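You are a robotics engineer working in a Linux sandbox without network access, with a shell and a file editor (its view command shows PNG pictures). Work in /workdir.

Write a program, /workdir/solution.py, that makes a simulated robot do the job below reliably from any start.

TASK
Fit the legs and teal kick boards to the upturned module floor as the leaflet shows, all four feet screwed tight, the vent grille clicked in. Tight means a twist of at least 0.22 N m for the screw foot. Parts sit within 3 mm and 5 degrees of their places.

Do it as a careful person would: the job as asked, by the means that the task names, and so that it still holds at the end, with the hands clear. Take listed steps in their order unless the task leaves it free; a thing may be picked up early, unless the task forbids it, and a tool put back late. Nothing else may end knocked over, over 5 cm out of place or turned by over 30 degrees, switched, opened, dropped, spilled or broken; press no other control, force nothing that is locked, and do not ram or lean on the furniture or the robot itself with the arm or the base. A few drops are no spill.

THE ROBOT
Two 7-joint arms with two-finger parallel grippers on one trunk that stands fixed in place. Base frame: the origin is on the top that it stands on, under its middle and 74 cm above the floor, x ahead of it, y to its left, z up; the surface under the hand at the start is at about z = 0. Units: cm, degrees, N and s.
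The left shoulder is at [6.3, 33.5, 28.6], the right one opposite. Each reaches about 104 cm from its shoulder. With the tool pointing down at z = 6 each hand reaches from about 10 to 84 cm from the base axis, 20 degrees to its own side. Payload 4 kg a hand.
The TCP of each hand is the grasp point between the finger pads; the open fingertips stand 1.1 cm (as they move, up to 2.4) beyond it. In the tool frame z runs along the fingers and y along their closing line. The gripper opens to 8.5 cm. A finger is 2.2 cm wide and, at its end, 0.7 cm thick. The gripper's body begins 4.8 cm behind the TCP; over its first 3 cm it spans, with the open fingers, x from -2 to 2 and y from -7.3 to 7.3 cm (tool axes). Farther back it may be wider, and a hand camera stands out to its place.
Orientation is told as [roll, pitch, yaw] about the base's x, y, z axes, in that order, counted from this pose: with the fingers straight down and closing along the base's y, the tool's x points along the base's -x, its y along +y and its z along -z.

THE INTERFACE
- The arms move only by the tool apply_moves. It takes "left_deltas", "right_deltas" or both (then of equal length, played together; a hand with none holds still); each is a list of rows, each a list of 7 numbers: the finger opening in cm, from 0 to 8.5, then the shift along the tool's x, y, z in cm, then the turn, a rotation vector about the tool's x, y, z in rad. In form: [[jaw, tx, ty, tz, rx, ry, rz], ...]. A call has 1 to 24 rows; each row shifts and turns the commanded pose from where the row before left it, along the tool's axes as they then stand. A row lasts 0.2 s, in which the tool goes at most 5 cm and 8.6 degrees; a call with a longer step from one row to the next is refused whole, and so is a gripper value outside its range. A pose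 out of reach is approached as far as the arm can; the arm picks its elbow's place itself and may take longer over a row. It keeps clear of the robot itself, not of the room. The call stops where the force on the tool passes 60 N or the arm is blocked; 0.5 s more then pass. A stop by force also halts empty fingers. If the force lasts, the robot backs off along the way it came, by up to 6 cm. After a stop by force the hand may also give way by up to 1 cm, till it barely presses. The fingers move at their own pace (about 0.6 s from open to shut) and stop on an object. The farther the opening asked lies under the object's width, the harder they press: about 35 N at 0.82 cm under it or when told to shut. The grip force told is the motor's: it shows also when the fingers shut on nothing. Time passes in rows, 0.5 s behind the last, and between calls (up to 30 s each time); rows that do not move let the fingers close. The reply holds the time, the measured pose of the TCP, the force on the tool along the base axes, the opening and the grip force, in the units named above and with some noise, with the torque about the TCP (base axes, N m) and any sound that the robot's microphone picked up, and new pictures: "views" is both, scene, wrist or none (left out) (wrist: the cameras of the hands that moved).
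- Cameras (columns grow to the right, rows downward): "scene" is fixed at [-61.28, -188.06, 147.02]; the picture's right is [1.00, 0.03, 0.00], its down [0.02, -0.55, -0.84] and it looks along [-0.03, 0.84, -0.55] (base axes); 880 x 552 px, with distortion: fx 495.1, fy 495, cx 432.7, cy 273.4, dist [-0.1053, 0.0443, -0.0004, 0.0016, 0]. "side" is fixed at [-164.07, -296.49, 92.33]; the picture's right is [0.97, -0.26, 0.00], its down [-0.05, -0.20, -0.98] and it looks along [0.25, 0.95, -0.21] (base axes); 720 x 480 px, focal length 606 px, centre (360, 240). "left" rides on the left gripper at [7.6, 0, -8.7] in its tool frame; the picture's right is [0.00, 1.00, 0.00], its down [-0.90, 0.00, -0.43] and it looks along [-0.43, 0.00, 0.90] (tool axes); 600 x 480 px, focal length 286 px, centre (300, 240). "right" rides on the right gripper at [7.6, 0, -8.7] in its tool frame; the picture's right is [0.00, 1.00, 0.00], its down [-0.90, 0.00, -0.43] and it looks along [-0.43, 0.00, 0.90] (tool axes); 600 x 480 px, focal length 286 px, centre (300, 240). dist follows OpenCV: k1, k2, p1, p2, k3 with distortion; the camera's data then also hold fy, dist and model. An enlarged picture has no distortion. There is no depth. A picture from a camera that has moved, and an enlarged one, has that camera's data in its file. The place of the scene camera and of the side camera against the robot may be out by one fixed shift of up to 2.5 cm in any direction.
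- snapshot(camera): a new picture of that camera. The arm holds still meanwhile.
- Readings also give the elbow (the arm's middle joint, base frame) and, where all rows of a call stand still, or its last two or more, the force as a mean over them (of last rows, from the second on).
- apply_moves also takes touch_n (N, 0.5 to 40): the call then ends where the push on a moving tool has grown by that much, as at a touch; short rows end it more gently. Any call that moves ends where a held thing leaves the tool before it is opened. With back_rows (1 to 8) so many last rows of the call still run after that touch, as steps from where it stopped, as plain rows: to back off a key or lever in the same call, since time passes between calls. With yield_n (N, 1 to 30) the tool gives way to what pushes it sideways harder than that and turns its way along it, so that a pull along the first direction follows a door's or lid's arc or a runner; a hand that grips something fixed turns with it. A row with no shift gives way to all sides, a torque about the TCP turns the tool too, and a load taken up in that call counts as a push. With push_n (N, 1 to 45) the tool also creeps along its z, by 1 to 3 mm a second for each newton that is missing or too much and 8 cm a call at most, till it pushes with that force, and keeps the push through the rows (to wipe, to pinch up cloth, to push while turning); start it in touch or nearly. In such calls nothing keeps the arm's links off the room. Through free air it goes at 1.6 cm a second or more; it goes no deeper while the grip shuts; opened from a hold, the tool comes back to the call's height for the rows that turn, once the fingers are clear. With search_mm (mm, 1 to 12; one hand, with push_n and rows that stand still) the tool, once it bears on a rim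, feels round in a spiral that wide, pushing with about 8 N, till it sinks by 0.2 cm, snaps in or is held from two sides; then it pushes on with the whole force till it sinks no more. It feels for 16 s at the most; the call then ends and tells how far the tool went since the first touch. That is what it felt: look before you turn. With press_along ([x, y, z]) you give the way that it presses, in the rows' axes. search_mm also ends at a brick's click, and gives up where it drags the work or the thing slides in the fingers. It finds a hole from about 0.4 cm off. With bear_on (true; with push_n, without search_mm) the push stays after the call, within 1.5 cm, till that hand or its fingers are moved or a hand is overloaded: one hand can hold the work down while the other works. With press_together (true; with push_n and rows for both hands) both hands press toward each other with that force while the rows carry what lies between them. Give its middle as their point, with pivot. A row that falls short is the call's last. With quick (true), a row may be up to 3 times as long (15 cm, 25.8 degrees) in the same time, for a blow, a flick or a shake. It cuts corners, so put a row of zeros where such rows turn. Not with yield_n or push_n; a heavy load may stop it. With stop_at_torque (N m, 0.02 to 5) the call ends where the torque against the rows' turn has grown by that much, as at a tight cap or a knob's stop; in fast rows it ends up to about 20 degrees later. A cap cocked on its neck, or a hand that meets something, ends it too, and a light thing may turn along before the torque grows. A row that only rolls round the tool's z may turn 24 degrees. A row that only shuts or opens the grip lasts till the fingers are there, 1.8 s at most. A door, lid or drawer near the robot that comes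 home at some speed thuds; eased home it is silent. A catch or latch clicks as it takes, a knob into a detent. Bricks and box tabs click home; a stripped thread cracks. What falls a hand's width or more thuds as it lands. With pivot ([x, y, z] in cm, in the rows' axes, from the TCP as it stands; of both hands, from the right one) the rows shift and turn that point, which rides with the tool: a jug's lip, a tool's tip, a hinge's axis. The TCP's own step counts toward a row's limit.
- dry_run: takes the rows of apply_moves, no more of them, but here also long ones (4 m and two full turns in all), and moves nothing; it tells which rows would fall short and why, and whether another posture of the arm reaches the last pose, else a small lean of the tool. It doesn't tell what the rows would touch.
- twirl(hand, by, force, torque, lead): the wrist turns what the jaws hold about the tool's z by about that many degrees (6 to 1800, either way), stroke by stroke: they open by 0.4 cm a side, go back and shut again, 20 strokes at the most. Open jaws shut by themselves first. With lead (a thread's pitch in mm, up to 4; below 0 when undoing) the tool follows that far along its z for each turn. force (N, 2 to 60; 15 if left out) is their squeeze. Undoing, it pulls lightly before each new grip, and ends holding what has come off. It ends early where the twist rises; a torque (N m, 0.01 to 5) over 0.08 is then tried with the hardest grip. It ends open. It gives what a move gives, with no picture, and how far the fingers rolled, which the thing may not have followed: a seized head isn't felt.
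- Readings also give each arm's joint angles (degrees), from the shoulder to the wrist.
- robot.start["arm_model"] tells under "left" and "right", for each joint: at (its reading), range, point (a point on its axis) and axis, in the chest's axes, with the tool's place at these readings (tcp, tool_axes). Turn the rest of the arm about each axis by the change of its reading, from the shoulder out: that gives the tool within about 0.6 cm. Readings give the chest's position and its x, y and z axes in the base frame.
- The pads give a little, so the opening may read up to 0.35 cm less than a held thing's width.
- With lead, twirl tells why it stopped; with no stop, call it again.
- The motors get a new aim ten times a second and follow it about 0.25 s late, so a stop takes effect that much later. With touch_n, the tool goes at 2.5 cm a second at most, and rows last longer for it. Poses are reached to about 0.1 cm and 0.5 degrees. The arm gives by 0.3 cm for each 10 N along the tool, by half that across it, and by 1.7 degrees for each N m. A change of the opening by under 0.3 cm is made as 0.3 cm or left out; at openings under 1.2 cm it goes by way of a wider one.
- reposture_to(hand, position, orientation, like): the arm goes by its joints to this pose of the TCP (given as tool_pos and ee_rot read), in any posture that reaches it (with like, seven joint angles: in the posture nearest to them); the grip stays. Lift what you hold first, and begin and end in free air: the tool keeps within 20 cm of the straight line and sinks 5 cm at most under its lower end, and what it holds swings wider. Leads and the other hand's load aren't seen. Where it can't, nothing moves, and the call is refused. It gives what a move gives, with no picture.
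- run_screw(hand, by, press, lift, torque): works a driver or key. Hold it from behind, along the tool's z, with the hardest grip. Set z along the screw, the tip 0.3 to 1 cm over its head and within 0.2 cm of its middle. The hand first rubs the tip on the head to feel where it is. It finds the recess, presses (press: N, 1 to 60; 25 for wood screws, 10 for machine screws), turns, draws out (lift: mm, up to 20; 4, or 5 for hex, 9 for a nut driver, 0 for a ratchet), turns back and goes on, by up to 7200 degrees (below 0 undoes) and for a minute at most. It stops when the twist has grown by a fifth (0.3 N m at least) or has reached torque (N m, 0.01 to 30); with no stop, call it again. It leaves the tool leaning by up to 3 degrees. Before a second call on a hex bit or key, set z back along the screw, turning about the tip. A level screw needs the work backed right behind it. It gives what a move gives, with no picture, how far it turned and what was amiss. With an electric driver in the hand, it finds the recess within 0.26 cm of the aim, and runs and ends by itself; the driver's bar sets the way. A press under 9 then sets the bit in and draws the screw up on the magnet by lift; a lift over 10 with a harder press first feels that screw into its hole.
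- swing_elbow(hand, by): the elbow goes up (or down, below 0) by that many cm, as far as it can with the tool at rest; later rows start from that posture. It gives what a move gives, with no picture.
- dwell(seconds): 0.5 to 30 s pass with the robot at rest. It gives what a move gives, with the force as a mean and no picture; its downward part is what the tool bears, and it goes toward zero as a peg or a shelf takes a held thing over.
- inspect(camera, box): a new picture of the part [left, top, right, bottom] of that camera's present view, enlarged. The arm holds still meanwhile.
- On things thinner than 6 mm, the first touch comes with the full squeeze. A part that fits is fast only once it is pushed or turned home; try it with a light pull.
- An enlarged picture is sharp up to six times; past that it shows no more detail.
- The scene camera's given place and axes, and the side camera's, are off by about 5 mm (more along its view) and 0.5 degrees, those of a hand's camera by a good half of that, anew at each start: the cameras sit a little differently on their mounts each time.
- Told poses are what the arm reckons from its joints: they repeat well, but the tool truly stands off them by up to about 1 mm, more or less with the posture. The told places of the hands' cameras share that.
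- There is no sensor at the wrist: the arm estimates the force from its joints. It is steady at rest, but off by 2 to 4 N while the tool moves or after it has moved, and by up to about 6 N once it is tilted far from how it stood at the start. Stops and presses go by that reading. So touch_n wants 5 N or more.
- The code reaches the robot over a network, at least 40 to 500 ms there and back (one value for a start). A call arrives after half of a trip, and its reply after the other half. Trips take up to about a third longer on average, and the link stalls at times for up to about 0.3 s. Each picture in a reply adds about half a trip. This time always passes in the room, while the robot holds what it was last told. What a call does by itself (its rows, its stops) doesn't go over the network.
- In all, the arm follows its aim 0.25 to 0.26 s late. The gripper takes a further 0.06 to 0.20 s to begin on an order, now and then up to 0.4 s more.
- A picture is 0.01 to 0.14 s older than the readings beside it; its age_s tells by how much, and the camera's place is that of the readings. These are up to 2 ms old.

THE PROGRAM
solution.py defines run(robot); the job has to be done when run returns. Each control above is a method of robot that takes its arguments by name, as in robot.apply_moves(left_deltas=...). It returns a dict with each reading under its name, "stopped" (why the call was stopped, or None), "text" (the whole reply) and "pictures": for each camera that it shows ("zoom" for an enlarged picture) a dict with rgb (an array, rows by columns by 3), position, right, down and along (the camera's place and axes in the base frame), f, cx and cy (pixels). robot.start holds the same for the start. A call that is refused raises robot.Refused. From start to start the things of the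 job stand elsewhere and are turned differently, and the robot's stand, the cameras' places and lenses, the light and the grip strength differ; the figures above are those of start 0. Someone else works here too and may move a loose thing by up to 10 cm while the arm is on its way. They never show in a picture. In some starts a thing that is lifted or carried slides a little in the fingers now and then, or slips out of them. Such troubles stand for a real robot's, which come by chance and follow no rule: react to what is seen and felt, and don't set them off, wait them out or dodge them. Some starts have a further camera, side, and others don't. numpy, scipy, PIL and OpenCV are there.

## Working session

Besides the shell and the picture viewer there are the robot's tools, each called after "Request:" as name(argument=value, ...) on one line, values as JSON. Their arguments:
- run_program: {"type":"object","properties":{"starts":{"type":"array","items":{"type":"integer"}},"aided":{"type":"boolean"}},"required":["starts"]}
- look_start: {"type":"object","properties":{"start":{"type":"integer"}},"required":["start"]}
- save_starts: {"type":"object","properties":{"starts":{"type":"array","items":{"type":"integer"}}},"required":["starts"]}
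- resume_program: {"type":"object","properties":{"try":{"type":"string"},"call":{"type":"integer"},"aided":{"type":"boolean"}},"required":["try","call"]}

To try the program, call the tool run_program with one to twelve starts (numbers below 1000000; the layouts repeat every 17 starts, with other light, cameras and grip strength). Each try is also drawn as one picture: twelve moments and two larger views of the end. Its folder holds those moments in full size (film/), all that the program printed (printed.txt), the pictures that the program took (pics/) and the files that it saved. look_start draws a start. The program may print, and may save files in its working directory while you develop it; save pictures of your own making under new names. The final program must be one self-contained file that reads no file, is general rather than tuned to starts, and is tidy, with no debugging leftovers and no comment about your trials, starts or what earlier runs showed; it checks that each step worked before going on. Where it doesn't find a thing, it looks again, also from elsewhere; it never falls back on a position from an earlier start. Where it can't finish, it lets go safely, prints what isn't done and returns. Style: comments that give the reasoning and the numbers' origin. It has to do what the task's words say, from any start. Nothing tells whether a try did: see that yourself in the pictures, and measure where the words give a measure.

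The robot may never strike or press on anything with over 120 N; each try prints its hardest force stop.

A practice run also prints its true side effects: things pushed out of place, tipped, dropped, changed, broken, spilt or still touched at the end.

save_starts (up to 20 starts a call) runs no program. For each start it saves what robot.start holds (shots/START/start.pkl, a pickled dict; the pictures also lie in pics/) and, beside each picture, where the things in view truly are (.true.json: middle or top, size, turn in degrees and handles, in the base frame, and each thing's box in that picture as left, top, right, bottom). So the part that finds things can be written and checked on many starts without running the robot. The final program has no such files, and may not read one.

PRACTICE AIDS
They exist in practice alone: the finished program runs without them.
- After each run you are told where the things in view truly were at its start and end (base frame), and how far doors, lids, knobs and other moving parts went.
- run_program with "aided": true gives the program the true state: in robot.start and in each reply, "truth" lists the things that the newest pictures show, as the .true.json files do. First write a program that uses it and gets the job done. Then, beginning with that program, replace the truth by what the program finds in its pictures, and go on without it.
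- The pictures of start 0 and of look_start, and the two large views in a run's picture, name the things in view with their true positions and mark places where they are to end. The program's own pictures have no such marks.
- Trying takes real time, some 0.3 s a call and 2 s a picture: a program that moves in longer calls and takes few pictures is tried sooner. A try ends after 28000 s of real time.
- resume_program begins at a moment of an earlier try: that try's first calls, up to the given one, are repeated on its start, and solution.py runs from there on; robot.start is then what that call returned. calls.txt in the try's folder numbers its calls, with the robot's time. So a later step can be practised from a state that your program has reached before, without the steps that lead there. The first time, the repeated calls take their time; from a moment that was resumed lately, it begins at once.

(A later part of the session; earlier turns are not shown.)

```bash
cd /workdir && cat src/d_arm.py src/e_grips.py
```

```text
# -------------------------------------------------------------------------------- arms

class Setback(Exception):
    """A step did not work out and may be tried again. With a spot, a part went missing there."""

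    def __init__(self, why, spot=None):
        super().__init__(why)
        self.spot = spot


class Arm:
    """One arm. The robot picks the elbow's place itself, so plans are made for the plain
    elbow-up posture, in which the arm has six joints and one solution for each pose."""

    # Joint ranges as told, for base, shoulder, elbow, forearm roll, wrist bend, wrist roll.
    # The wrist bend is kept on one side of straight, and short of where the camera comes
    # near the forearm.
    LOW = np.array([-170, -120, 8, -170, -1, -172])
    HIGH = np.array([170, 120, 143, 170, 105, 172])
    ROW = 4.6, 8.0  # a little under the longest row allowed

    def __init__(self, robot, name, readings):
        self.robot, self.name, self.readings = robot, name, readings
        model = robot.start['arm_model'][name]
        points = np.array(model['point']) + robot.start['chest position']
        self.shoulder = np.r_[points[0, :2], points[1, 2]]
        self.upper, self.fore = norm(points[3] - points[1]), norm(points[5] - points[3])
        self.hand = norm(np.array(model['tcp']) - model['point'][5])
        self.base_sign = np.sign(model['axis'][0][2])
        self.roll_sign = np.sign(np.dot(model['axis'][6], model['tool_axes'][2]))
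        self.jaw = 8.5
        self.mount = np.eye(4)  # how the camera really sits, against its told place
        self.warmth = None  # of the bench's colour, as this camera sees it
        self.heard = ''  # the sounds during its moves
        self.load = self.grip = None  # the part in the hand, and how it is held

    def reading(self, name):
        return np.array(self.readings[f'{self.name}_{name}'])

    @property
    def T(self):
        turn = Rotation.from_euler('xyz', self.reading('ee_rot'), degrees=True)
        return pose(self.reading('tool_pos'), turn.as_rotvec(degrees=True)) @ DOWN

    @property
    def width(self):
        return float(self.reading('grip_width'))

    def joints(self, T):
        w = T[..., :3, 3] - self.hand * T[..., :3, 2] - self.shoulder
        bend = np.arccos(np.clip(((w * w).sum(axis=-1) - self.upper ** 2 - self.fore ** 2)
                                 / (2 * self.upper * self.fore), -1, 1))
        heading = np.arctan2(w[..., 1], w[..., 0])
        rise = (np.arctan2(np.hypot(w[..., 0], w[..., 1]), w[..., 2])
                - np.arctan2(self.fore * np.sin(bend), self.upper + self.fore * np.cos(bend)))
        W = spin(Y, -np.degrees(rise + bend)) @ spin(Z, -np.degrees(heading)) @ T @ spin(Z, 180)
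        return np.degrees(np.stack([heading, rise, bend, np.arctan2(W[..., 1, 2], W[..., 0, 2]),
                                    np.arccos(np.clip(W[..., 2, 2], -1, 1)),
                                    np.arctan2(W[..., 2, 1], -W[..., 2, 0])], axis=-1))

    def frames(self, q):
        """The poses of elbow and tool at these joint angles."""
        q = np.moveaxis(q, -1, 0)
        elbow = pose(self.shoulder) @ spin(Z, q[0]) @ spin(Y, q[1]) @ pose(self.upper * Z) @ spin(Y, q[2])
        return elbow, (elbow @ pose(self.fore * Z) @ spin(Z, q[3]) @ spin(Y, q[4]) @ spin(Z, q[5] + 180)
                       @ pose(self.hand * Z))

    def strain(self, T):
        """0 for a comfortable pose, rising to about 1 at a joint's limit, infinite beyond."""
        q = self.joints(T)
        room = np.minimum(q - self.LOW, self.HIGH - q)
        tight = np.maximum(0, 1 - room / [20, 20, 12, 60, 15, 30]) ** 2
        return np.where(room.min(axis=-1) > 0, tight.sum(axis=-1), np.inf)

    def posture(self):
        """The present joint angles, with the wrist roll on the side where it really is."""
        q = self.joints(self.T)
        q[5] += 360 * np.round((self.roll_sign * self.reading('joint angles')[6] - q[5]) / 360)
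        return q

    def sweep(self, a, b, rows=1.0):
        """The tool's poses, so many rows apart, as the joints go evenly from a to b."""
        fine = self.frames(np.linspace(a, b, 21))[1]
        n = max(1, int(np.ceil(20 / rows * (np.array(gap(fine[:-1], fine[1:])).T / self.ROW).max())))
        return self.frames(np.linspace(a, b, n + 1))[1][1:]

    def limbs(self, T=None):
        """Base, upper arm and forearm as they stand now, or would with the tool at T.
        The tubes are 9 cm thick."""
        elbow = self.reading('elbow') if T is None else self.frames(self.joints(T))[0][:3, 3]
        wrist = apply(self.T if T is None else T, -self.hand * Z[None])[0]
        return (tube(*self.shoulder[:2], (0, self.shoulder[2] + 5), 5.2)
                + link(self.shoulder, elbow, 5.2) + link(elbow, wrist, 4.8))

    def body(self, T=None):
        opening = round(min(self.width, 8.5), 1)
        return self.limbs(T) + gripper(opening).moved(self.T if T is None else T)

    def call(self, method, **arguments):
        try:
            reply = getattr(self.robot, method)(**arguments)
        except self.robot.Refused as refusal:
            raise Setback(f'the robot refused a move ({refusal})')
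        self.readings.update(reply)
        self.heard += str(reply.get('heard', ''))
        if self.load:
            self.load.T = self.T @ self.grip.hold
            if self.jaw == 0 and self.width < self.grip.width - 0.6:
                part, self.load = self.load, None
                raise Setback(f'the {part.kind.name} slipped out of the fingers', part.middle)
        return reply

    def play(self, moves, **options):
        """Runs moves, given as poses in the tool frame, and tells why they were stopped."""
        rows = [[self.jaw, *D[:3, 3].tolist(), *np.radians(turn_of(D)).tolist()] for D in moves]
        return self.call('apply_moves', **{self.name + '_deltas': rows}, **options)

    def follow(self, path, **options):
        """Goes along poses that lie a row apart. Returns why it was stopped, or None."""
        for i in range(0, len(path), 24):
            poses = np.concatenate([self.T[None], path[i:i + 24]])
            if (np.array(gap(poses[0], poses[1])) > (4.95, 8.55)).any():
                return 'off its path'
            stopped = self.play(inv(poses[:-1]) @ poses[1:], **options)['stopped']
            if stopped:
                return stopped

    def line(self, goal, step=ROW[0], **options):
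        """Goes straight to the goal, in rows of at most this length."""
        start = self.T
        D = inv(start) @ goal
        n = max(1, int(np.ceil(max(np.array(gap(start, goal)) / (step, self.ROW[1])))))
        share = np.arange(1, n + 1)[:, None] / n
        return self.follow(start @ pose(share * D[:3, 3], share * turn_of(D)), **options)

    def settle(self, goal):
        """One move ends up to 1 mm off; a correction or two bring that to 0.4 mm."""
        for _ in range(3):
            if (np.array(gap(self.T, goal)) < (0.04, 0.3)).all():
                break
            self.line(goal)

    def unwind(self):
        """Brings the arm back to the planned posture. The first and third joints can be wound
        against each other till one runs into its end; with the upper arm about upright they
        share an axis, and unwind with the tool nearly at rest."""
        q = self.posture()
        if abs(self.reading('joint angles')[2]) > 50 and abs(q[1]) < 13 and self.T[2, 3] > 28:
            like = np.insert(q * [self.base_sign, 1, 1, 0, 1, self.roll_sign], 2, 0)
            with suppress(Setback):
                self.call('reposture_to', hand=self.name, position=self.reading('tool_pos').tolist(),
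                          orientation=self.reading('ee_rot').tolist(), like=like.tolist())
        if norm(self.limbs().T[1, :3, 3] - self.limbs(self.T).T[1, :3, 3]) > 5:
            self.call('swing_elbow', hand=self.name, by=20)

    def set_jaw(self, opening):
        self.jaw = opening
        self.play([UPRIGHT])

    def close(self, part, grip):
        """Shuts the fingers on the part. They read up to 0.35 cm less than its width."""
        self.set_jaw(0.0)
        if not -0.45 < self.width - grip.width < 0.25:
            self.set_jaw(grip.opening)
            return False
        self.load, self.grip = part, grip
        return True

    def release(self):
        self.load = None
        self.set_jaw(self.grip.opening)

    def back_off(self, by):
        self.line(self.T @ pose(-by * Z))

    def rise(self, by):
        self.line(pose(by * Z) @ self.T)


# ------------------------------------------------------------------------------- grips

class Grip:
    """A way to hold a part: the tool's pose in the part's frame, the part's width between
    the pads, and a cost that ranks the grips."""

    def __init__(self, T, width, cost=0.0):
        self.T, self.hold, self.width, self.cost = T, inv(T), width, cost
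        self.opening = width + 2.0


def grips(kind, points, approaches, closing, width, bite, leans, cost=0.0):
    """Grips on these points of a part. The hand comes along an approach, leaning about its
    closing line, and the fingertips' deepest corner reaches by bite past the point."""
    found = []
    for point, approach, side, lean in product(points, approaches, (1,) if kind.round else (1, -1), leans):
        y = side * closing
        z = spin(y, lean)[:3, :3] @ approach
        reach = (bite - 1.1 * abs(np.sin(np.radians(lean)))) / np.cos(np.radians(lean))
        T = pose(point + (reach - fingertip(width)) * z)
        T[:3, :3] = np.c_[np.cross(y, z), y, z]
        if gripper(width + 0.2).distance(apply(inv(T), kind.skin)).min() > 0:
            found.append(Grip(T, width, cost + abs(lean) / 40 + (lean / 45) ** 2 + 0.03 * abs(point[0])))
    return found


def leans(most):
    return np.arange(-most, most + 1, 15)


# The first grips of each kind are those that fit it. The others take a part that lies on
# its side or its head; their bite leaves the fingertips 2.5 mm above the bench.
GRIPS = {
    LEG: grips(LEG, [(0, 0, 3.8)], [-Z, Z], Y, 2.58, 1.2, leans(45))
    + grips(LEG, [(0, 0, 3.0), (0, 0, 2.0)], [X], Y, 2.58, 1.2, leans(45), 0.3),
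    FOOT: grips(FOOT, [(0, 0, 1.4)], [-Z], Y, 4.2, 0.7, leans(30))
    + grips(FOOT, [(0, 0, 1.4)], [Z], Y, 4.2, 0.45, leans(30))
    + grips(FOOT, [(0, 0, 1.4)], [X], Y, 4.2, 1.2, leans(45), 0.3),
    SHORT: grips(SHORT, grid((0, -1.5, 1.5), [0], [4.4]), [-Z], Y, 1.2, 1.2, leans(30))
    + grips(SHORT, grid((0, -2.5, 2.5), [0], [1.4]), [Z], Y, 1.2, 1.2, leans(30))
    + grips(SHORT, grid((0, -2.5, 2.5), [0], [2.9]), [Y, -Y], Z, 5.8, 0.35, leans(30)),
    LONG: grips(LONG, grid((0, -1.5, 1.5), [0], [1.6]), [-Z], Y, 1.2, 0.7, leans(30))
    + grips(LONG, grid((0, -3, 3), [0], [1.2]), [Z], Y, 1.2, 0.8, leans(30))
    + grips(LONG, grid((0, -3, 3), [0], [1.17]), [Y, -Y], Z, 2.35, 0.35, leans(30)),
    GRILLE: grips(GRILLE, grid((0, -0.8, 0.8), [0], [2.5]), [-Z], Y, 1.8, 1.3, leans(15))
    + grips(GRILLE, grid((0, -3.7, 3.7), [0], [1.4]), [Z], Y, 1.8, 1.3, leans(30))
    + grips(GRILLE, grid((0, -3.7, 3.7), [0], [1.95]), [Y, -Y], Z, 3.9, 0.65, leans(30)),
}

# The leaflet's places, in the floor's frame: the long board closes the side marked FRONT.
# With each goes the height above it from which on the part slides over a stud or into the notch.
PLACES = {
    LEG: ([pose((x, y, FLOOR_TOP)) for x, y in STUDS], 6.7),
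    SHORT: ([pose((0, -13.4, FLOOR_TOP)), pose((0, 13.4, FLOOR_TOP), 180 * Z)], 5.5),
    LONG: ([pose((-9.3, 0, FLOOR_TOP), -90 * Z)], 5.8),
    FOOT: ([pose((x, y, 7.4)) for x, y in STUDS], 1.1),
    GRILLE: ([pose((-9.3, 0, 3.7), -90 * Z)], 3.9),
}
```

```bash
cd /workdir && cat src/f_cell.py
```

```text
# ------------------------------------------------------------------------ moving about

TABLE = box((-15, 80), 150, (-4, 0))
POLE = tube(0, 0, (0, 100), 3.0) + tube(0, 0, (0, 4), 6.0)
# The jig, in the floor's frame: corner blocks, and the two rails of the board rack.
JIG = (join(box((8 * x, 12 * x), (12 * y, 16 * y), (0, 1.5)) for x, y in grid((-1, 1), (-1, 1)))
       + join(box((x - 0.9, x + 0.9), (17, 42), (0, 1.25)) for x in (-0.5, 4.5)))
# A shelf rack stands beyond the bench's left end.
SHELF = box((-7, 60), (64, 120), (0, 120))
STAND_OFF = 6.0  # from where the hand comes straight in to a grip


def tool_at(x, y, z, yaw, lean=0.0):
    """A tool pose that points down. The camera looks toward the heading yaw; a lean swings
    the fingers that way too, which lifts the camera's side."""
    return pose((x, y, z), yaw * Z) @ DOWN @ spin(Y, -lean)


def drawn_back(T):
    """The tool at T and on its straight way there."""
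    return T @ pose(np.outer([0, 0.5, 1], -STAND_OFF * Z))


@lru_cache(None)
def probe(opening):
    """Points on the hand, dense on the fingers and sparser on the body."""
    solids = gripper(round(opening, 1))
    return np.vstack([solids[:12].skin(1.2), solids[12:].skin(3.0)])


def clearances(points, obstacles):
    """How near the points come to each solid, up to 4 cm."""
    points = points.reshape(-1, 3)
    room = obstacles.distance(points[::12]).min(axis=1)
    near = room < 8
    room[near] = obstacles[near].distance(points).min(axis=1)
    return np.minimum(room, 4)


class Cell:
    """The two arms and what is known to stand about them."""

    def __init__(self, robot):
        readings = dict(robot.start)
        self.left, self.right = self.arms = [Arm(robot, name, readings) for name in ('left', 'right')]
        self.floor = self.leaflet = None
        self.loose, self.fitted = [], []
        self.failed = []  # part, arm and grip of the picks that came to nothing
        self.chance = np.random.default_rng(0)

    def other(self, arm):
        return self.right if arm is self.left else self.left

    def parts(self):
        return [part for part in (*self.loose, *self.fitted, self.left.load, self.right.load) if part]

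    def screens(self, *leave_out):
        """The solids of all known things but these."""
        return [part.solids for part in (self.floor, self.leaflet, *self.parts()) if part and part not in leave_out]

    def missing(self):
        known = [part.kind for part in self.parts()]
        return [kind for kind, count in KIT.items() if known.count(kind) < count]

    def obstacles(self, arm, leave_out=None, alone=False):
        """All that the arm must not touch; the bench and the floor's panel come first. Where a
        size is known only roughly, or the robot would refuse to come nearer, the solid is grown."""
        solids = TABLE
        if self.floor:
            solids += self.floor.solids + (JIG + SHELF).moved(self.floor.T)
        solids += POLE.grown(1.5) + join(a.limbs()[:1] for a in self.arms).grown(1.0)
        # Until the leaflet is found, the whole back of the bench is taken to be as high as it.
        solids += self.leaflet.solids.grown(1.0) if self.leaflet else box((48, 80), 150, (0, 27))
        if not alone:
            solids += self.other(arm).body().grown(1.5)
        return join([solids] + [part.solids for part in self.parts() if part not in (leave_out, arm.load)])

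    def room(self, arm, poses, obstacles, opening, carried=()):
        """The clearance that hand, forearm and carried points keep from each solid over these poses."""
        points = np.vstack([probe(round(opening, 1)), np.reshape(carried, (-1, 3))])
        forearm = apply(arm.frames(arm.joints(poses))[0], np.outer(np.linspace(0, arm.fore, 7), Z))
        return np.minimum(clearances(apply(poses, points), obstacles),
                          obstacles.distance(forearm.reshape(-1, 3)).min(axis=1) - 5)

    def route(self, arm, goal):
        """A free path to the goal, or None. Ways grow from both ends till they meet: first
        straight up over the work, then with the arm folded, then through postures drawn at random."""
        if np.isinf(arm.strain(goal)):
            return None
        obstacles, opening = self.obstacles(arm), max(arm.width, arm.jaw)
        carried = apply(arm.grip.hold, arm.load.kind.skin) if arm.load else ()
        ends, start, end = np.array([arm.T, goal]), arm.posture(), arm.joints(goal)
        lifts = np.array([[pose(max(0, height - T[2, 3]) * Z) @ T for T in ends] for height in (17, 21, 26, 33)])
        # The arm cuts corners, so it keeps 2 cm off; less only from what stands close to an end.
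        at_ends, over_ends = (self.room(arm, poses, obstacles, opening, carried) - 0.25
                              for poses in (ends, lifts.reshape(-1, 4, 4)))
        wanted = np.minimum(at_ends, np.clip(over_ends, 0.8, 2))

        def free(a, b):
            path = arm.sweep(a, b, 0.5)
            return all((self.room(arm, path[i:i + 6], obstacles, opening, carried) > wanted).all()
                       for i in range(0, len(path), 6))

        def grow(ways, q):
            if np.isfinite(arm.strain(arm.frames(q)[1])):
                for way in sorted(ways, key=lambda way: norm(way[-1] - q))[:2]:
                    if free(way[-1], q):
                        ways.append(way + [q])
                        return ways[-1]

        def joined(out, back):
            stops = out + back[::-1]
            stops = [q for q, after in zip(stops, stops[1:]) if norm(after - q) > 1] or [start]
            return np.concatenate(list(map(arm.sweep, stops, stops[1:] + [end])))

        outward, backward = [[start]], [[end]]
        folded = [np.r_[q[0], -20, 130, 0, 70, q[5]] for q in (start, end)]
        for pair in (*arm.joints(lifts), folded):
            for ways, q in zip((outward, backward), pair):
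                if 1 < np.abs(q - ways[-1][-1]).max() < 90:
                    grow(ways, q)
            if free(outward[-1][-1], backward[-1][-1]):
                return joined(outward[-1], backward[-1])
        for spread in np.linspace(8, 35, 200):
            q = start + (end - start) * self.chance.random() + spread * self.chance.normal(size=6)
            out, back = grow(outward, q), grow(backward, q)
            if out and back:
                return joined(out, back)

    def travel(self, arm, goal):
        path = self.route(arm, goal)
        if path is None:
            raise Setback(f'no free way for the {arm.name} hand')
        stopped = arm.follow(path)
        if stopped or (np.array(gap(arm.T, goal)) > (0.6, 2.5)).any():
            raise Setback(f'the {arm.name} hand did not get there ({stopped or "out of reach"})')
        arm.unwind()

    def parking(self, arm):
        """A pose aside, 48 cm from the floor's middle on the arm's own side."""
        goal = tool_at(28, self.floor.T[1, 3] + 48 * np.sign(arm.shoulder[1]), 32, 0)
        return goal @ spin(Z, np.clip(arm.posture()[5], -90, 90) - arm.joints(goal)[5])

    def park(self, arm):
        if gap(arm.T, self.parking(arm))[0] > 3:
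            self.travel(arm, self.parking(arm))

    # Choosing among poses and grips. Costs add up; an infinite one means that it can't be done.

    def workspace(self, arm, leave_out=None):
        """The obstacles once the other arm is parked."""
        other = self.other(arm)
        return self.obstacles(arm, leave_out, alone=True) + other.body(self.parking(other)).grown(2.5)

    def easiest(self, arm, places, grip, obstacles, rise):
        """Of these poses of a part, the one at which this grip is easiest to take or let go,
        with its cost. The open hand needs room along its axis, the shut one upward."""
        tools = places @ grip.T
        strain = np.maximum(arm.strain(tools), np.maximum(arm.strain(tools @ pose(-STAND_OFF * Z)),
                                                          arm.strain(pose(rise * Z) @ tools)))
        strain += (arm.joints(tools)[:, 5] / 400) ** 2
        strain[tools[:, 2, 2] > -0.45] = np.inf  # any flatter, and the wrist meets the bench
        least, best = np.inf, None
        for i in np.argsort(strain):
            if strain[i] >= least - 0.1:
                break
            room = np.minimum(self.room(arm, drawn_back(tools[i]), obstacles, grip.opening),
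                              self.room(arm, pose(np.outer([0, 0.5, 1], rise * Z)) @ tools[i], obstacles, grip.width))
            # The bench and the panel are known to a millimetre, so nearness to them costs nothing.
            cost = strain[i] + 2 * (np.maximum(0, 1.2 - room[2:]) ** 2).sum()
            if room.min() > 0.12 and cost < least:
                least, best = cost, places[i]
        return least, best

    def vacant(self, kind):
        """The places that still want a part of this kind."""
        places = [self.floor.T @ place for place in PLACES[kind][0]]
        return [T for T in places if not any(part.kind is kind and gap(part.T, T)[0] < 2 for part in self.fitted)]

    def seating(self, arm, part, grip):
        """The cost of fitting a part with this grip, and its pose there. A foot must be held
        square, since it is turned in the same grip."""
        kind = part.kind
        if kind is FOOT and grip.T[2, 2] > -np.cos(np.radians(9)):
            return np.inf, None
        places = np.concatenate([T @ kind.symmetry for T in self.vacant(kind)])
        return self.easiest(arm, places, grip, self.workspace(arm, part), PLACES[kind][1] + 3)

    def passing(self, giver, part, give):
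        """The cost of passing a part to the other hand so that this can fit it; the part's
        pose as the hands meet, and the taker's grip. The arms agree to 2 mm; before the part
        is taken, more room is asked between the hands, since the grip will be a little off."""
        taker, best = self.other(giver), (np.inf, None, None)
        obstacles = self.obstacles(giver, part, alone=True)
        for take in sorted(GRIPS[part.kind], key=lambda grip: grip.cost):
            if take.cost >= best[0] or take.T[2, 2] > -0.7:
                continue
            room = min(clearances(apply(drawn_back(a.T), probe(a.opening)), gripper(b.width).moved(b.T)).min()
                       for a, b in ((take, give), (give, take)))
            cost = take.cost + 2 * max(0, 1.2 - room) ** 2
            if room < (0.3 if giver.load is part else 0.55) or cost >= best[0]:
                continue
            cost += self.seating(taker, part, take)[0]
            hands = (giver, give), (taker, take)
            strain = sum(np.maximum(arm.strain(MEETINGS @ grip.T), arm.strain(MEETINGS @ grip.T @ pose(-STAND_OFF * Z)))
                         + (arm.joints(MEETINGS @ grip.T)[:, 3:] / 250) ** 2 @ np.ones(3) for arm, grip in hands)
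            for i in np.argsort(strain)[:25]:
                if cost + strain[i] >= best[0]:
                    break
                T = MEETINGS[i]
                if all(self.room(arm, drawn_back(T @ grip.T), obstacles + other.limbs(T @ others.T), grip.opening).min() > 3
                       for (arm, grip), (other, others) in (hands, hands[::-1])):
                    best = cost + strain[i], T, take
        return best

    def put_downs(self, arm, part, grip):
        """Yields ways to set a part down in the open, as cost and pose, the usual rests first.
        Failing these, it is let go 6 mm over the bench, and at last just as it hangs in the hand."""
        kind, obstacles = part.kind, self.workspace(arm, part)
        # Spots near the middle line are within both arms' reach.
        free, spots = grid((31, 35, 39, 43), steps(52, 4), [2]), []
        room = obstacles[1:].distance(free).min(axis=0) - kind.dots[:, 0].max()
        for spot in free[np.argsort(0.05 * np.abs(free[:, 1]) - np.minimum(room, 6))]:
            if len(spots) < 3 and all(norm(spot - other) > 11 for other in spots):
                spots.append(spot)
        rests = [*kind.rests, kind.grounded(DOWN @ grip.hold, 0)]
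        for (rank, rest), air, (x, y, _) in product(enumerate(rests), (0, 0.6), spots):
            rest = pose(air * Z - Part(kind, rest).middle * [1, 1, 0]) @ rest
            rolls = kind.symmetry[:None if kind.round else 1]
            found = [self.easiest(arm, pose((x, y, 0), yaw * Z) @ rest @ rolls, grip, obstacles, 8)
                     for yaw in range(0, 1 if kind.round and abs(rest[2, 2]) > 0.99 else 360, 30)]
            for cost, place in sorted(found, key=lambda way: way[0]):
                if place is not None and obstacles[2:].distance(apply(place, kind.skin)).min() > 0.8:
                    yield cost + 3 * rank + 2 * air, place

    def staging(self, arm, part, grip):
        return next(self.put_downs(arm, part, grip), (np.inf, None))

    def choose(self, parts, onwards):
        """Which of the parts to take, with the arm, its grip and the part's pose for it; or None.
        onwards are the ways to go on once it is in the hand, the best first."""
        picks = []
        for part, arm in product(parts, self.arms):
            kind, obstacles = part.kind, self.workspace(arm, part)
            # A part that lies on the module floor is in the way of the others, so it goes first.
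            bias = 0.02 * abs(part.middle[1] - arm.shoulder[1]) + 5 * (support(self.floor, kind, part.middle) != FLOOR_TOP)
            for grip in GRIPS[kind]:
                cost, T = self.easiest(arm, part.T @ kind.symmetry[:None if kind.round else 1], grip, obstacles, 8)
                tried = sum(a is arm and (p is part) + (g is grip) for p, a, g in self.failed)
                picks.append((cost + grip.cost + bias + 0.7 * tried, part, arm, grip, T))
        picks.sort(key=lambda pick: pick[0])
        least, best = np.inf, None
        for rank, onward in enumerate(onwards):
            for cost, part, arm, grip, T in picks:
                if cost + 4 * rank < least:
                    cost += 4 * rank + onward(arm, part, grip)[0]
                    if cost < least:
                        least, best = cost, (part, arm, grip, T)
        return best

    def useful_place(self, arm):
        """Where to set the held part down so that the next grip can go on with it, if there is such a place."""
        part, held = arm.load, arm.load.T
        places = [place for _, place in islice(self.put_downs(arm, part, arm.grip), 12)]
        if not places:
            raise Setback(f'there is no place to put the {part.kind.name}')
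        for part.T in places:
            if self.choose([part], (self.seating, self.passing)):
                break
        else:
            part.T = places[self.chance.integers(len(places))]
        place, part.T = part.T, held
        return place


# Where a part may be passed from hand to hand: before the robot's chest, turned any way.
MEETINGS = np.array([pose(spot) @ spin(Z, yaw) @ spin(Y, pitch) @ spin(Z, roll)
                     for spot in grid((32, 40), (-10, 10), (24, 32))
                     for yaw, pitch, roll in grid(range(0, 360, 30), range(0, 181, 30), range(0, 360, 30))
                     if 0 < pitch < 180 or roll == 0])
```

```bash
cd /workdir && cat src/g_lookout.py src/h_job.py
```

```text
# ----------------------------------------------------------------------- looking about

class Lookout(Cell):
    """Keeps what is known of the cell up to date."""

    def look(self, arm):
        picture = arm.play([UPRIGHT], views='wrist')['pictures'][arm.name]
        return View(arm, picture, join(a.body() for a in self.arms) + POLE)

    def strange(self, view):
        """Yields the spots on the bench where the view shows something not known, each with the
        missing kinds of its colour."""
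        for teal, pixel in blobs(view, join(self.screens())):
            spot = view.cast(pixel[None], 3 if teal else 2)[0]
            if -8 < spot[0] < 76 and abs(spot[1] - self.floor.T[1, 3]) < 75:
                yield spot, [kind for kind in self.missing() if (kind.colour == TEAL) == teal]

    def update(self, views, sure=False):
        """Forgets the loose parts that are not where they were, and adds those not known yet."""
        for part in list(self.loose):
            screens = self.screens(part)
            backed = [backing(part, view, screens) for view in views if share_seen(part, view, screens) > 0.7]
            if backed and max(backed) < 0.3:
                self.loose.remove(part)
        tried = []
        for view in views:
            for spot, kinds in self.strange(view):
                if all(norm(spot - other) > 1 for other in tried):
                    tried.append(spot)
                    part = identify(kinds, spot, self.floor, views, self.screens())
                    if part:
                        part.doubtful = not sure
                        self.loose.append(part)

    def views_from(self, arm, poses):
        views = []
        for T in poses:
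            with suppress(Setback):
                self.travel(arm, T)
                views.append(self.look(arm))
        return views

    def survey(self):
        """Finds the floor, calibrates both cameras on it, and finds the leaflet and the parts."""
        for arm in self.arms:
            arm.rise(32 - arm.T[2, 3])
        for y in (0, 20, -20, 10, -10):
            views = (self.views_from(self.right, [tool_at(30, y - 40, 32, 90)])
                     + self.views_from(self.left, [tool_at(30, y + 18, 32, 270)]))
            self.floor = find_floor(views) if views else None
            if self.floor:
                break
        else:
            raise Setback('the module floor was not found')
        # Small parts lie to the floor's right, boards to its left. Close views from three sides
        # tell a camera's error from the floor's. Stops are y from the floor, height and heading.
        tours = {self.right: ((-47, 30, 90), (-20, 30, 90), (0, 22, 90), (0, 19, 180), (0, 22, 270), (-33, 30, 270)),
                 self.left: ((42, 30, 270), (14, 30, 270), (0, 22, 270), (0, 19, 180), (0, 22, 90), (23, 30, 90))}
        for arm, tour in tours.items():
            self.park(self.other(arm))
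            views += self.views_from(arm, [tool_at(32, self.floor.T[1, 3] + y, z, yaw) for y, z, yaw in tour])
        fit([self.floor], [view for view in views if view.eye[2] < 33], (1, 1, 0, 0, 0, 3))
        if fit([self.floor], views, (1, 1, 0, 0, 0, 1), calibrate=True) < 0.6:
            raise Setback('the module floor does not match its model')
        self.leaflet = find_leaflet(self.floor, views)
        self.update(views, sure=True)

    def view_of(self, spot, headings, distance, leans=(0, 15, 30)):
        """A picture of the spot from whichever hand gets most easily to this distance, or None."""
        poses = np.array([tool_at(*spot, *turn) @ pose(-distance * Z) for turn in product(headings, leans)])
        extra = np.tile(np.arange(len(leans)), len(headings)) * 0.2
        options = []
        for arm in self.arms:
            way = np.abs(arm.joints(poses) - arm.posture()).max(axis=1) / 200
            options += zip(arm.strain(poses) + extra + way + 0.02 * abs(spot[1] - arm.shoulder[1]), [arm] * len(poses), poses)
        for cost, arm, T in sorted(options, key=lambda option: option[0]):
            if cost < np.inf and self.room(arm, T[None], self.workspace(arm), max(arm.width, arm.jaw)).min() > 2:
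                self.park(self.other(arm))
                return next(iter(self.views_from(arm, [T])), None)

    def examine(self, kind, spot):
        """Looks at a spot from three sides, and adds the part of this kind that lies there, if any."""
        first = np.degrees(np.arctan2(spot[1], spot[0])) + self.chance.uniform(-30, 30)
        views = [self.view_of(spot, first + turn + np.array([0, -25, 25]), 11 + kind.dots[:, 0].max(), (15, 30, 0))
                 for turn in (-115, 0, 115)]
        views = [view for view in views if view]
        part = recognise(kind, spot, self.floor, views, self.screens(), self.chance) if views else None
        if part:
            self.loose.append(part)

    def search(self, kind, last_seen):
        """Makes sure of the parts of this kind. Missing ones are looked for about where one was
        last seen, then all over the bench, and then once more from the other side."""
        stops = grid((16, 32, 48), self.floor.T[1, 3] + steps(50, 20), [0])
        stops = [last_seen * [1, 1, 0]] * 3 + sorted(stops, key=lambda stop: norm(stop - last_seen))
        leads, tried = [], []
        for i, stop in enumerate(stops * 2):
            for part in [part for part in self.loose if part.kind is kind and part.doubtful]:
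                self.loose.remove(part)
                leads.insert(0, part.middle)
            for spot in leads:
                if kind in self.missing() and sum(norm(spot - other) < 4 for other in tried) < 2:
                    tried.append(spot)
                    self.examine(kind, spot)
            if kind not in self.missing():
                return
            view, leads = self.view_of(stop, 90 + 180 * i + np.array([0, -45, 45]), 26), []
            if view:
                self.leaflet = self.leaflet or find_leaflet(self.floor, [view])
                self.update([view])
                leads = sorted((spot for spot, kinds in self.strange(view) if kind in kinds), key=lambda spot: norm(spot - stop))

    def turn_right_way_up(self, grille):
        """Settles which long side of a lying grille is its flush top. That side mirrors the
        bench and takes its warm colour; the channel along the bottom stays grey."""
        greyness = {}
        for side in (1, -1):
            outward = side * grille.T[:3, 2]
            heading = np.degrees(np.arctan2(-outward[1], -outward[0]))
            view = self.view_of(grille.middle + 2 * outward, heading + np.array([0, -25, 25]), 12, (15, 0, 30))
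            if view is None:
                continue
            self.confirm(grille, view)
            up, z = np.sign(grille.T[2, 1]), 1.95 + 1.95 * side
            face, bench = (np.median(lookup(view.warm, view.pixels(apply(grille.T, grid(steps(4, 0.3), *strip)))))
                           for strip in ((up * np.linspace(-0.45, 0.3, 4), [z]), ([-0.9 * up], z + side * np.linspace(0.3, 0.7, 3))))
            greyness[side] = bench - face
        # A channel reads 0.3 to 0.5, a top mostly under 0.15: a side not seen counts as in between.
        if greyness.get(1, 0.28) > greyness.get(-1, 0.28):
            grille.T = grille.T @ GRILLE_FLIP

    def confirm(self, part, view):
        """Refines a loose part's pose from close by, or finds that it has been moved."""
        if likeness(part, [view], self.screens(part)) < 0.62:
            self.loose.remove(part)
            self.update([view])
            raise Setback(f'the {part.kind.name} is not where it was', part.middle)

    def measure_hold(self, arm, views):
        """Measures how the part really sits in the hand, and returns the share of its edges
        that match. Between the flat pads it can sink and pivot, but hardly leave their plane."""
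        part, screens = arm.load, self.screens(arm.load)

        def guess(T, play, odds):
            trial = Part(part.kind, T)
            match = fit([trial], views, play, arm.T, screens)
            return odds * match * evidence(trial, views, screens), match, trial.T

        # Dark edges are faint, so a slide is believed only if it fits a quarter better.
        pads = arm.T @ pose((fingertip(arm.grip.width) - 1) * Z)
        guesses = [guess(part.T, (0.2, 0.1, 0.15, 0.7, 2, 0.7), 1.25)]
        guesses += [guess(pads @ pose(0.6 * Z, pivot * Y) @ inv(pads) @ part.T, (0.7, 0.1, 0.6, 0.7, 7, 0.7), 1)
                    for pivot in steps(28, 14)]
        _, match, part.T = max(guesses, key=lambda guess: guess[0])
        arm.grip = Grip(inv(part.T) @ arm.T, arm.grip.width)
        return match

    def check_hold(self, arm, views):
        """Measures the hold, and has the step planned anew if the part has slid much."""
        before = arm.grip.T
        if self.measure_hold(arm, views) < 0.25:
            raise Setback(f'the {arm.load.kind.name} is not seen in the hand')
        if (np.array(gap(before, arm.grip.T)) > (0.7, 8)).any():
            raise Setback(f'the {arm.load.kind.name} has slid in the fingers')

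    def check_floor(self, view):
        """Fits the floor anew, with all that is on it, so that it and the held part are seen
        with the same camera error."""
        body = [self.floor] + self.fitted
        return fit(body, [view], (0.3, 0.3, 0, 0, 0, 1), screens=self.screens(*body))

    def in_place(self, part, views):
        """Whether a fitted part is seen within the task's 3 mm and 5 degrees of its place, and the part
        as it is seen, if at all. Studs and notch leave it little room but to stand too high."""
        seen = Part(part.kind, part.T)
        if fit([seen], views, (0.12, 0.12, 0.9, 4, 4, 0.5), screens=self.screens(part)) < 0.45:
            return False, None
        return norm(seen.middle - part.middle) < 0.3 and gap(seen.T, part.T)[1] < 5, seen


# ----------------------------------------------------------------------------- the job

TOUCH = 8.0  # N; the force reading is off by up to 4 N while the arm moves
CREEP = 0.25  # cm a row where the part may meet something: the stop's delay then adds under 10 N
PITCH = 1.25  # mm, measured on a foot as it goes down
TIGHT = 0.65  # N m; the 0.22 asked for, with room for the twist reading's error of 0.3
ATTEMPTS = 24  # steps for one part: two if all goes well, up to six after each fall
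SQUARE = min(GRIPS[FOOT], key=lambda grip: grip.cost)


class Job(Lookout):

    def __init__(self, robot):
        super().__init__(robot)
        self.examined = None  # the grille, once it is known which way up it lies
        self.choice = None  # part, arm and grip of the last pick

    def pick(self, parts):
        """Takes up one of these parts. Best is a grip that fits it at once, next one from
        which the other hand can take it, and last one that brings it into the open."""
        kind = parts[0].kind
        if kind is GRILLE and abs(parts[0].T[2, 2]) < 0.5 and parts[0] is not self.examined:
            self.turn_right_way_up(parts[0])
            self.examined = parts[0]
        chosen = self.choose(parts, (self.seating, self.passing, self.staging))
        if chosen is None:
            for part in parts:
                part.doubtful = True
            raise Setback(f'no hand can get at the {kind.name}', parts[0].middle)
        part, arm, grip, part.T = chosen
        self.choice = part, arm, grip
        self.park(self.other(arm))
        arm.set_jaw(grip.opening)
        self.travel(arm, part.T @ grip.T @ pose(-STAND_OFF * Z))
        view = self.look(arm)
        self.confirm(part, view)
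        self.update([view])
        if part not in self.loose or not self.take(arm, part, grip):
            raise Setback(f'the fingers missed the {kind.name}', part.middle)
        self.loose.remove(part)
        arm.rise(8)
        self.measure_hold(arm, [self.look(arm)])

    def take(self, arm, part, grip):
        """Moves in from the stand-off and shuts the fingers; backs off if that fails."""
        goal = part.T @ grip.T
        arm.line(goal @ pose(-0.7 * STAND_OFF * Z))
        for force in (TOUCH + 2, TOUCH + 6):  # the lighter touch is now and then a false one
            if gap(arm.T, goal)[0] > 0.25:
                arm.line(goal, 0.5, touch_n=force)
        if gap(arm.T, goal)[0] < 0.3 and arm.close(part, grip):
            return True
        arm.back_off(STAND_OFF)
        return False

    def pass_over(self, giver, meeting, grip):
        """Passes the giver's part to the other hand."""
        taker, part = self.other(giver), giver.load
        self.park(taker)
        self.travel(giver, meeting @ giver.grip.T)
        taker.set_jaw(grip.opening)
        self.travel(taker, meeting @ grip.T @ pose(-STAND_OFF * Z))
        self.check_hold(giver, [self.look(giver), self.look(taker)])
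        if not self.take(taker, part, grip):
            raise Setback(f'the {taker.name} hand missed the {part.kind.name}')
        giver.release()
        giver.back_off(STAND_OFF + 2)
        self.measure_hold(taker, [self.look(taker), self.look(giver)])

    def set_down(self, arm, place):
        """Puts the held part on the bench."""
        part = arm.load
        self.park(self.other(arm))
        self.travel(arm, pose(8 * Z) @ place @ arm.grip.T)
        view = self.look(arm)
        self.check_hold(arm, [view])
        self.update([view])
        arm.line(pose(2 * Z) @ place @ arm.grip.T, 0.5, touch_n=TOUCH + 4)
        self.lower(arm, place[2, 3] - 0.05)
        if part.T[2, 3] > place[2, 3] + 1:
            arm.rise(8)
            raise Setback(f'something is in the way of the {part.kind.name}')
        arm.release()
        part.T = part.kind.grounded(place, 0)
        self.loose.append(part)
        arm.back_off(STAND_OFF)

    def line_up(self, arm, local):
        """Brings the held part just over its place, which is given in the floor's frame. Part
        and floor are measured in the same picture, till one shows that nothing is left to correct."""
        above = pose((PLACES[arm.load.kind][1] + 0.7) * Z)
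        for _ in range(4):
            arm.settle(above @ self.floor.T @ local @ arm.grip.T)
            view = self.look(arm)
            self.check_hold(arm, [view])
            self.check_floor(view)
            if (np.array(gap(arm.load.T, above @ self.floor.T @ local)) < (0.15, 1.5)).all():
                break
        arm.settle(above @ self.floor.T @ local @ arm.grip.T)

    def lower(self, arm, height):
        """Lowers the held part straight down to this height. Tells whether it got there."""
        for _ in range(2):  # a touch stop is now and then a false one
            arm.line(pose((height - arm.load.T[2, 3]) * Z) @ arm.T, CREEP, touch_n=TOUCH)
            if arm.load.T[2, 3] < height + 0.3:
                return True
        return False

    def insert(self, arm, place):
        """Lowers the held part into its place and lets go of it there."""
        part, kind = arm.load, arm.load.kind
        local, entry = inv(self.floor.T) @ place, PLACES[kind][1]
        self.park(self.other(arm))
        self.travel(arm, pose((entry + 3) * Z) @ place @ arm.grip.T)
        self.check_hold(arm, [self.look(arm)])
        self.line_up(arm, local)
        # A foot sinks 0.4 cm on to its stud before the thread takes it.
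        height = local[2, 3] + (entry - 0.4 if kind is FOOT else 0)
        arm.heard = ''
        if not self.lower(arm, height) and part.T[2, 3] > height + (0.8 if kind is GRILLE else 0):
            arm.play([UPRIGHT] * 2, push_n=TOUCH, search_mm=3, press_along=(arm.T[:3, :3].T @ -Z).tolist())
            self.lower(arm, height)
        clicked = kind is not GRILLE or part.T[2, 3] < height + 0.8 and self.click(arm)
        self.measure_hold(arm, [self.look(arm)])
        too_high = part.middle[2] - kind.middle[2] - height
        if too_high > 0.35 or not clicked:
            arm.rise(entry + 3 - too_high)
            if kind is GRILLE and 0.25 < too_high < 0.8:  # on its flush side it stands 0.45 cm too high
                arm.grip = Grip(inv(GRILLE_FLIP) @ arm.grip.T, arm.grip.width)
            raise Setback(f'the {kind.name} did not go in')
        if kind is FOOT:
            self.start_thread(arm)
        arm.release()
        part.T = self.floor.T @ local
        self.fitted.append(part)
        if kind is FOOT:
            self.tighten(arm, part)
        arm.back_off(STAND_OFF)
        self.verify(part, self.look(arm))

    def verify(self, part, view):
        """Checks a part that has just been fitted; if in doubt, from other sides too. One that
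        is not in its place counts as loose again."""
        for heading in (90, 270, None):
            if view:
                self.check_floor(view)
                good, seen = self.in_place(part, [view])
                if good:
                    return
            view = heading and self.view_of(part.middle, heading + np.array([0, -45, 45]), 16)
        self.fitted.remove(part)
        if seen:
            self.loose.append(seen)
        raise Setback(f'the {part.kind.name} is not in its place', part.middle)

    def click(self, arm):
        """Presses the grille home, no harder than it takes for its catch to be heard."""
        for force in (20, 30, 40):
            if not any(sound in arm.heard for sound in ('snap', 'click')):
                arm.line(pose(-1.6 * Z) @ arm.T, 0.12, touch_n=force)
        return any(sound in arm.heard for sound in ('snap', 'click'))

    def start_thread(self, arm):
        """Turns the foot in about its own axis, which need not be the tool's, under a light push."""
        step = inv(arm.T) @ arm.load.T @ spin(Z, -7) @ arm.grip.T
        rows = int(np.clip((150 - arm.posture()[5]) / 7, 1, 24))
        arm.play([step] * rows, push_n=6)

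    def tighten(self, arm, foot):
        """Screws the foot down till the twist stops it, and then once more to see that it holds."""
        square = pose(0.55 * Z) @ foot.T @ FOOT.symmetry @ SQUARE.T
        arm.set_jaw(SQUARE.opening)
        arm.settle(square[gap(arm.T, square)[1].argmin()])
        for _ in range(6):
            reply = arm.call('twirl', hand=arm.name, by=1080, force=15, torque=TIGHT, lead=PITCH)
            arm.jaw = arm.width
            if 'torque' in (reply['stopped'] or '') and abs(reply['fingers rolled']) < 20:
                return
        raise Setback('a foot did not come tight')

    def bring_on(self, arm, afresh):
        """Fits the held part if this grip can, else passes it to the other hand, else sets it
        down to be taken anew; with afresh, sets it down in any case."""
        if not afresh:
            _, place = self.seating(arm, arm.load, arm.grip)
            if place is not None:
                return self.insert(arm, place)
            _, meeting, grip = self.passing(arm, arm.load, arm.grip)
            if meeting is not None:
                return self.pass_over(arm, meeting, grip)
        arm.load.doubtful = afresh
        self.set_down(arm, self.useful_place(arm))

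    def fit_part(self, kind):
        """Fits one part of this kind, whatever it takes on the way."""
        goal, last_seen, mishaps, self.failed = len(self.fitted) + 1, self.floor.middle, 0, []
        for _ in range(ATTEMPTS):
            arm = next((arm for arm in self.arms if arm.load), None)
            if arm is None:
                self.search(kind, last_seen)
                parts, mishaps = [part for part in self.loose if part.kind is kind], 0
                if not parts:
                    raise Setback(f'a {kind.name} is nowhere to be found')
            try:
                self.bring_on(arm, afresh=mishaps > 2) if arm else self.pick(parts)
            except Setback as setback:
                print(f'Trying again: {setback}.')
                mishaps += 1
                if setback.spot is not None:
                    last_seen = setback.spot
                if self.choice:
                    self.failed.append(self.choice)
            if len(self.fitted) == goal:
                return
        raise Setback(f'a {kind.name} could not be fitted')

    def clear_away(self):
        """Puts down what a hand still holds, and parks both."""
        for arm in self.arms:
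            for _ in range(3):
                with suppress(Setback):
                    if arm.load:
                        self.set_down(arm, self.useful_place(arm))
            with suppress(Setback):
                if arm.load:  # then gently on to whatever is under it
                    self.lower(arm, 0)
                    arm.release()
                    arm.back_off(STAND_OFF)
        for arm in self.arms:
            with suppress(Setback):
                self.park(arm)


def run(robot):
    job = Job(robot)
    try:
        job.survey()
        for kind, count in KIT.items():
            for _ in range(count):
                job.fit_part(kind)
        print('Done: legs, kick boards, feet and grille are fitted.')
    except Setback as setback:
        done = [part.kind for part in job.fitted]
        left = ', '.join(f'{count - done.count(kind)} x {kind.name}' for kind, count in KIT.items() if done.count(kind) < count)
        print(f'Stopped: {setback}. Not fitted: {left}.')
    if job.floor:
        job.clear_away()
```

```bash
cd /workdir && cat dev/build.py dev/ov.py dev/st.py dev/ed.py dev/lg.sh; ls runs | tail -20; ls runs/024_start10 | head -100
```

```text
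import glob,sys,re
args=dict(a.split('=') for a in sys.argv[1:] if '=' in a)
s=''.join(open(f).read() for f in sorted(glob.glob('/workdir/src/*.py')))
if 'final' not in sys.argv:
    st=args.get('state')
    s+='\nCALL0=%d\nSTATE=%r\nSTOP_AT=%s\nVERBOSE=%s\n'%(int(re.findall(r's(\d+)\.pkl',st)[0]) if st else 0,open(st,'rb').read() if st else None,args.get('stop'),args.get('v',0))+'DROP=%s\nSEED=%s\nKINDS=%r\n'%(args.get('drop',0),args.get('seed',0),args.get('kinds',''))+open('/workdir/dev/hook.py').read()
open('/workdir/solution.py','w').write(s);compile(s,'solution.py','exec');print(len(s.split('\n')),'lines')
exec(open('/workdir/dev/load.py').read())
_KINDS = {k.name: k for k in (*KIT, FLOOR, LEAFLET)}
def lv(run,n):
    f=(glob.glob('/workdir/runs/%s/v%04d.pkl'%(run,n))+glob.glob('/workdir/runs/%s*/v%04d.pkl'%(run,n)))[0];v=pickle.load(open(f,'rb'));d=v['state']
    j=Job(types.SimpleNamespace(start=d['readings']));P=lambda p: p and Part(_KINDS[p[0]], p[1])
    j.floor, j.leaflet, j.loose, j.fitted = P(d['floor']), P(d['leaflet']), [P(p) for p in d['loose']], [P(p) for p in d['fitted']]
    for a, (m, w, jaw, load, grip) in zip(j.arms, d['arms']): a.mount, a.warmth, a.jaw, a.load, a.grip = m, w, jaw, P(load), grip and Grip(*grip)
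    arm=getattr(j,v['hand']);pic={**v['pic'],'rgb':cv2.imdecode(v['pic']['rgb'],1)}
    w=View(arm,pic,join(a.body() for a in j.arms)+POLE);w.rgb=pic['rgb'];w.truth=v['truth']
    return j,arm,w
def overlay(j,v,parts=None,crop=None,sc=1,gamma=1,label='',mask=True):
    im=(255*(v.rgb/255.)**gamma).astype(np.uint8);x0,y0,x1,y1=crop or (0,0,600,480)
    im=cv2.resize(im[y0:y1,x0:x1],None,fx=sc,fy=sc,interpolation=cv2.INTER_CUBIC)
    if mask:
        m=cv2.resize(v.free[y0:y1,x0:x1].astype(np.uint8),im.shape[1::-1],interpolation=cv2.INTER_NEAREST)
        cv2.drawContours(im,cv2.findContours(m,cv2.RETR_LIST,cv2.CHAIN_APPROX_NONE)[0],-1,(0,0,255),1)
    for p in (parts if parts is not None else [p for p in [j.floor]+j.parts() if p]):
        try: e=Edges(p,v,j.screens(p))
        except Exception: continue
        col=(255,0,0) if p in (j.left.load,j.right.load) else (255,255,0) if p in j.loose else (0,255,0)
        for x,y in (e.pixels-[x0,y0]+.5)*sc-.5: cv2.circle(im,(int(round(x)),int(round(y))),1 if sc>1 else 0,col,-1)
    cv2.putText(im,label,(3,13),0,.45,(255,255,0),1)
    return im
if __name__=='__main__' and sys.argv[0].endswith('ov.py'):
    kw=dict(a.split('=') for a in sys.argv[2:] if '=' in a);ims=[]
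    for n in [a for a in sys.argv[2:] if '=' not in a]:
        run=sys.argv[1]
        if ':' in n: run,n=run+n.split(':')[0],n.split(':')[1]
        j,arm,v=lv(run,int(n))
        ims.append(overlay(j,v,[] if kw.get('bare') else None,crop=eval(kw.get('crop','None')),sc=float(kw.get('sc',1)),gamma=float(kw.get('g',1)),label=run[-8:]+' '+n,mask=not kw.get('bare')))
    sheet(ims,int(kw.get('cols',2)))
exec(open('/workdir/dev/load.py').read())
_KINDS = {k.name: k for k in (*KIT, FLOOR, LEAFLET)}
def ls(run,n):
    f=sorted(glob.glob('/workdir/runs/%s/[sv]%04d.pkl'%(run,n)))[0];d=pickle.load(open(f,'rb'));d=d.get('state',d)
    j=Job(types.SimpleNamespace(start=d['readings']));P=lambda p: p and Part(_KINDS[p[0]], p[1])
    j.floor, j.leaflet, j.loose, j.fitted = P(d['floor']), P(d['leaflet']), [P(p) for p in d['loose']], [P(p) for p in d['fitted']]
    for a, (m, w, jaw, load, grip) in zip(j.arms, d['arms']): a.mount, a.warmth, a.jaw, a.load, a.grip = m, w, jaw, P(load), grip and Grip(*grip)
    return j
def put(arm,T,w=None):
    q=arm.joints(T);r=arm.readings;n=arm.name
    r[n+'_tool_pos']=T[:3,3].tolist();r[n+'_ee_rot']=Rotation.from_matrix((T@inv(DOWN))[:3,:3]).as_euler('xyz',degrees=True).tolist()
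    r[n+'_elbow']=arm.frames(q)[0][:3,3].tolist();a=list(r[n+'_joint angles']);a[6]=q[5]*arm.roll_sign;r[n+'_joint angles']=a
    if w is not None: r[n+'_grip_width']=w;arm.jaw=w
def sub(f,a,b):
    s=open(f).read();assert s.count(a)==1,(f,a,s.count(a));open(f,'w').write(s.replace(a,b))
def between(f,a,b,new):
    s=open(f).read();i=s.index(a);k=s.index(b,i) if b else len(s);open(f,'w').write(s[:i]+new+s[k:])
#!/bin/bash
# lg.sh run from to [grep -v pattern]
awk -v a=$2 -v b=$3 '$1>=a && $1<=b' /workdir/runs/$1/log.txt | grep -v "update + \[\] - \[\]\|line_up\| insert\|  pick ${4:+\|$4}" | sed 's/ cpu [0-9.]*//; s/  */ /g; s/\[ /[/g; s/ \]/]/g; s/apply //; s/check_//; s/measure_//' | cut -c1-${W:-200}
021_start1
021_start10
021_start13
021_start15
021_start2
021_start3
021_start4
021_start5
021_start6
021_start7
021_start8
021_start9
022_start2
023_start10
023_start13
023_start15
023_start2
023_start7
023_start8
024_start10
calls.txt
film
film.png
log.txt
pics
printed.txt
r0172.pkl
r0181.pkl
r0205.pkl
r0319.pkl
r0328.pkl
r0332.pkl
r0336.pkl
r0340.pkl
r0344.pkl
r0348.pkl
r0352.pkl
r0356.pkl
r0358.pkl
r0362.pkl
r0366.pkl
r0370.pkl
r0374.pkl
r0378.pkl
r0382.pkl
r0384.pkl
r0388.pkl
r0392.pkl
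s0153.pkl
s0249.pkl
solution.py
v0156.pkl
v0161.pkl
v0164.pkl
v0167.pkl
v0170.pkl
v0172.pkl
v0174.pkl
v0176.pkl
v0179.pkl
v0181.pkl
v0186.pkl
v0194.pkl
v0198.pkl
v0200.pkl
v0203.pkl
v0205.pkl
v0208.pkl
v0213.pkl
v0217.pkl
v0218.pkl
v0224.pkl
v0225.pkl
v0228.pkl
v0232.pkl
v0234.pkl
v0238.pkl
v0241.pkl
v0246.pkl
v0249.pkl
v0254.pkl
v0259.pkl
v0261.pkl
v0265.pkl
v0268.pkl
v0277.pkl
v0280.pkl
v0282.pkl
v0291.pkl
v0294.pkl
v0296.pkl
v0299.pkl
v0308.pkl
v0311.pkl
v0317.pkl
v0319.pkl
v0322.pkl
v0324.pkl
v0326.pkl
v0328.pkl
v0330.pkl
v0332.pkl
v0334.pkl
v0336.pkl
v0338.pkl
v0340.pkl
v0342.pkl
v0344.pkl
v0346.pkl
v0348.pkl
v0350.pkl
v0352.pkl
v0354.pkl
v0356.pkl
v0358.pkl
v0360.pkl
v0362.pkl
v0364.pkl
v0366.pkl
v0368.pkl
```

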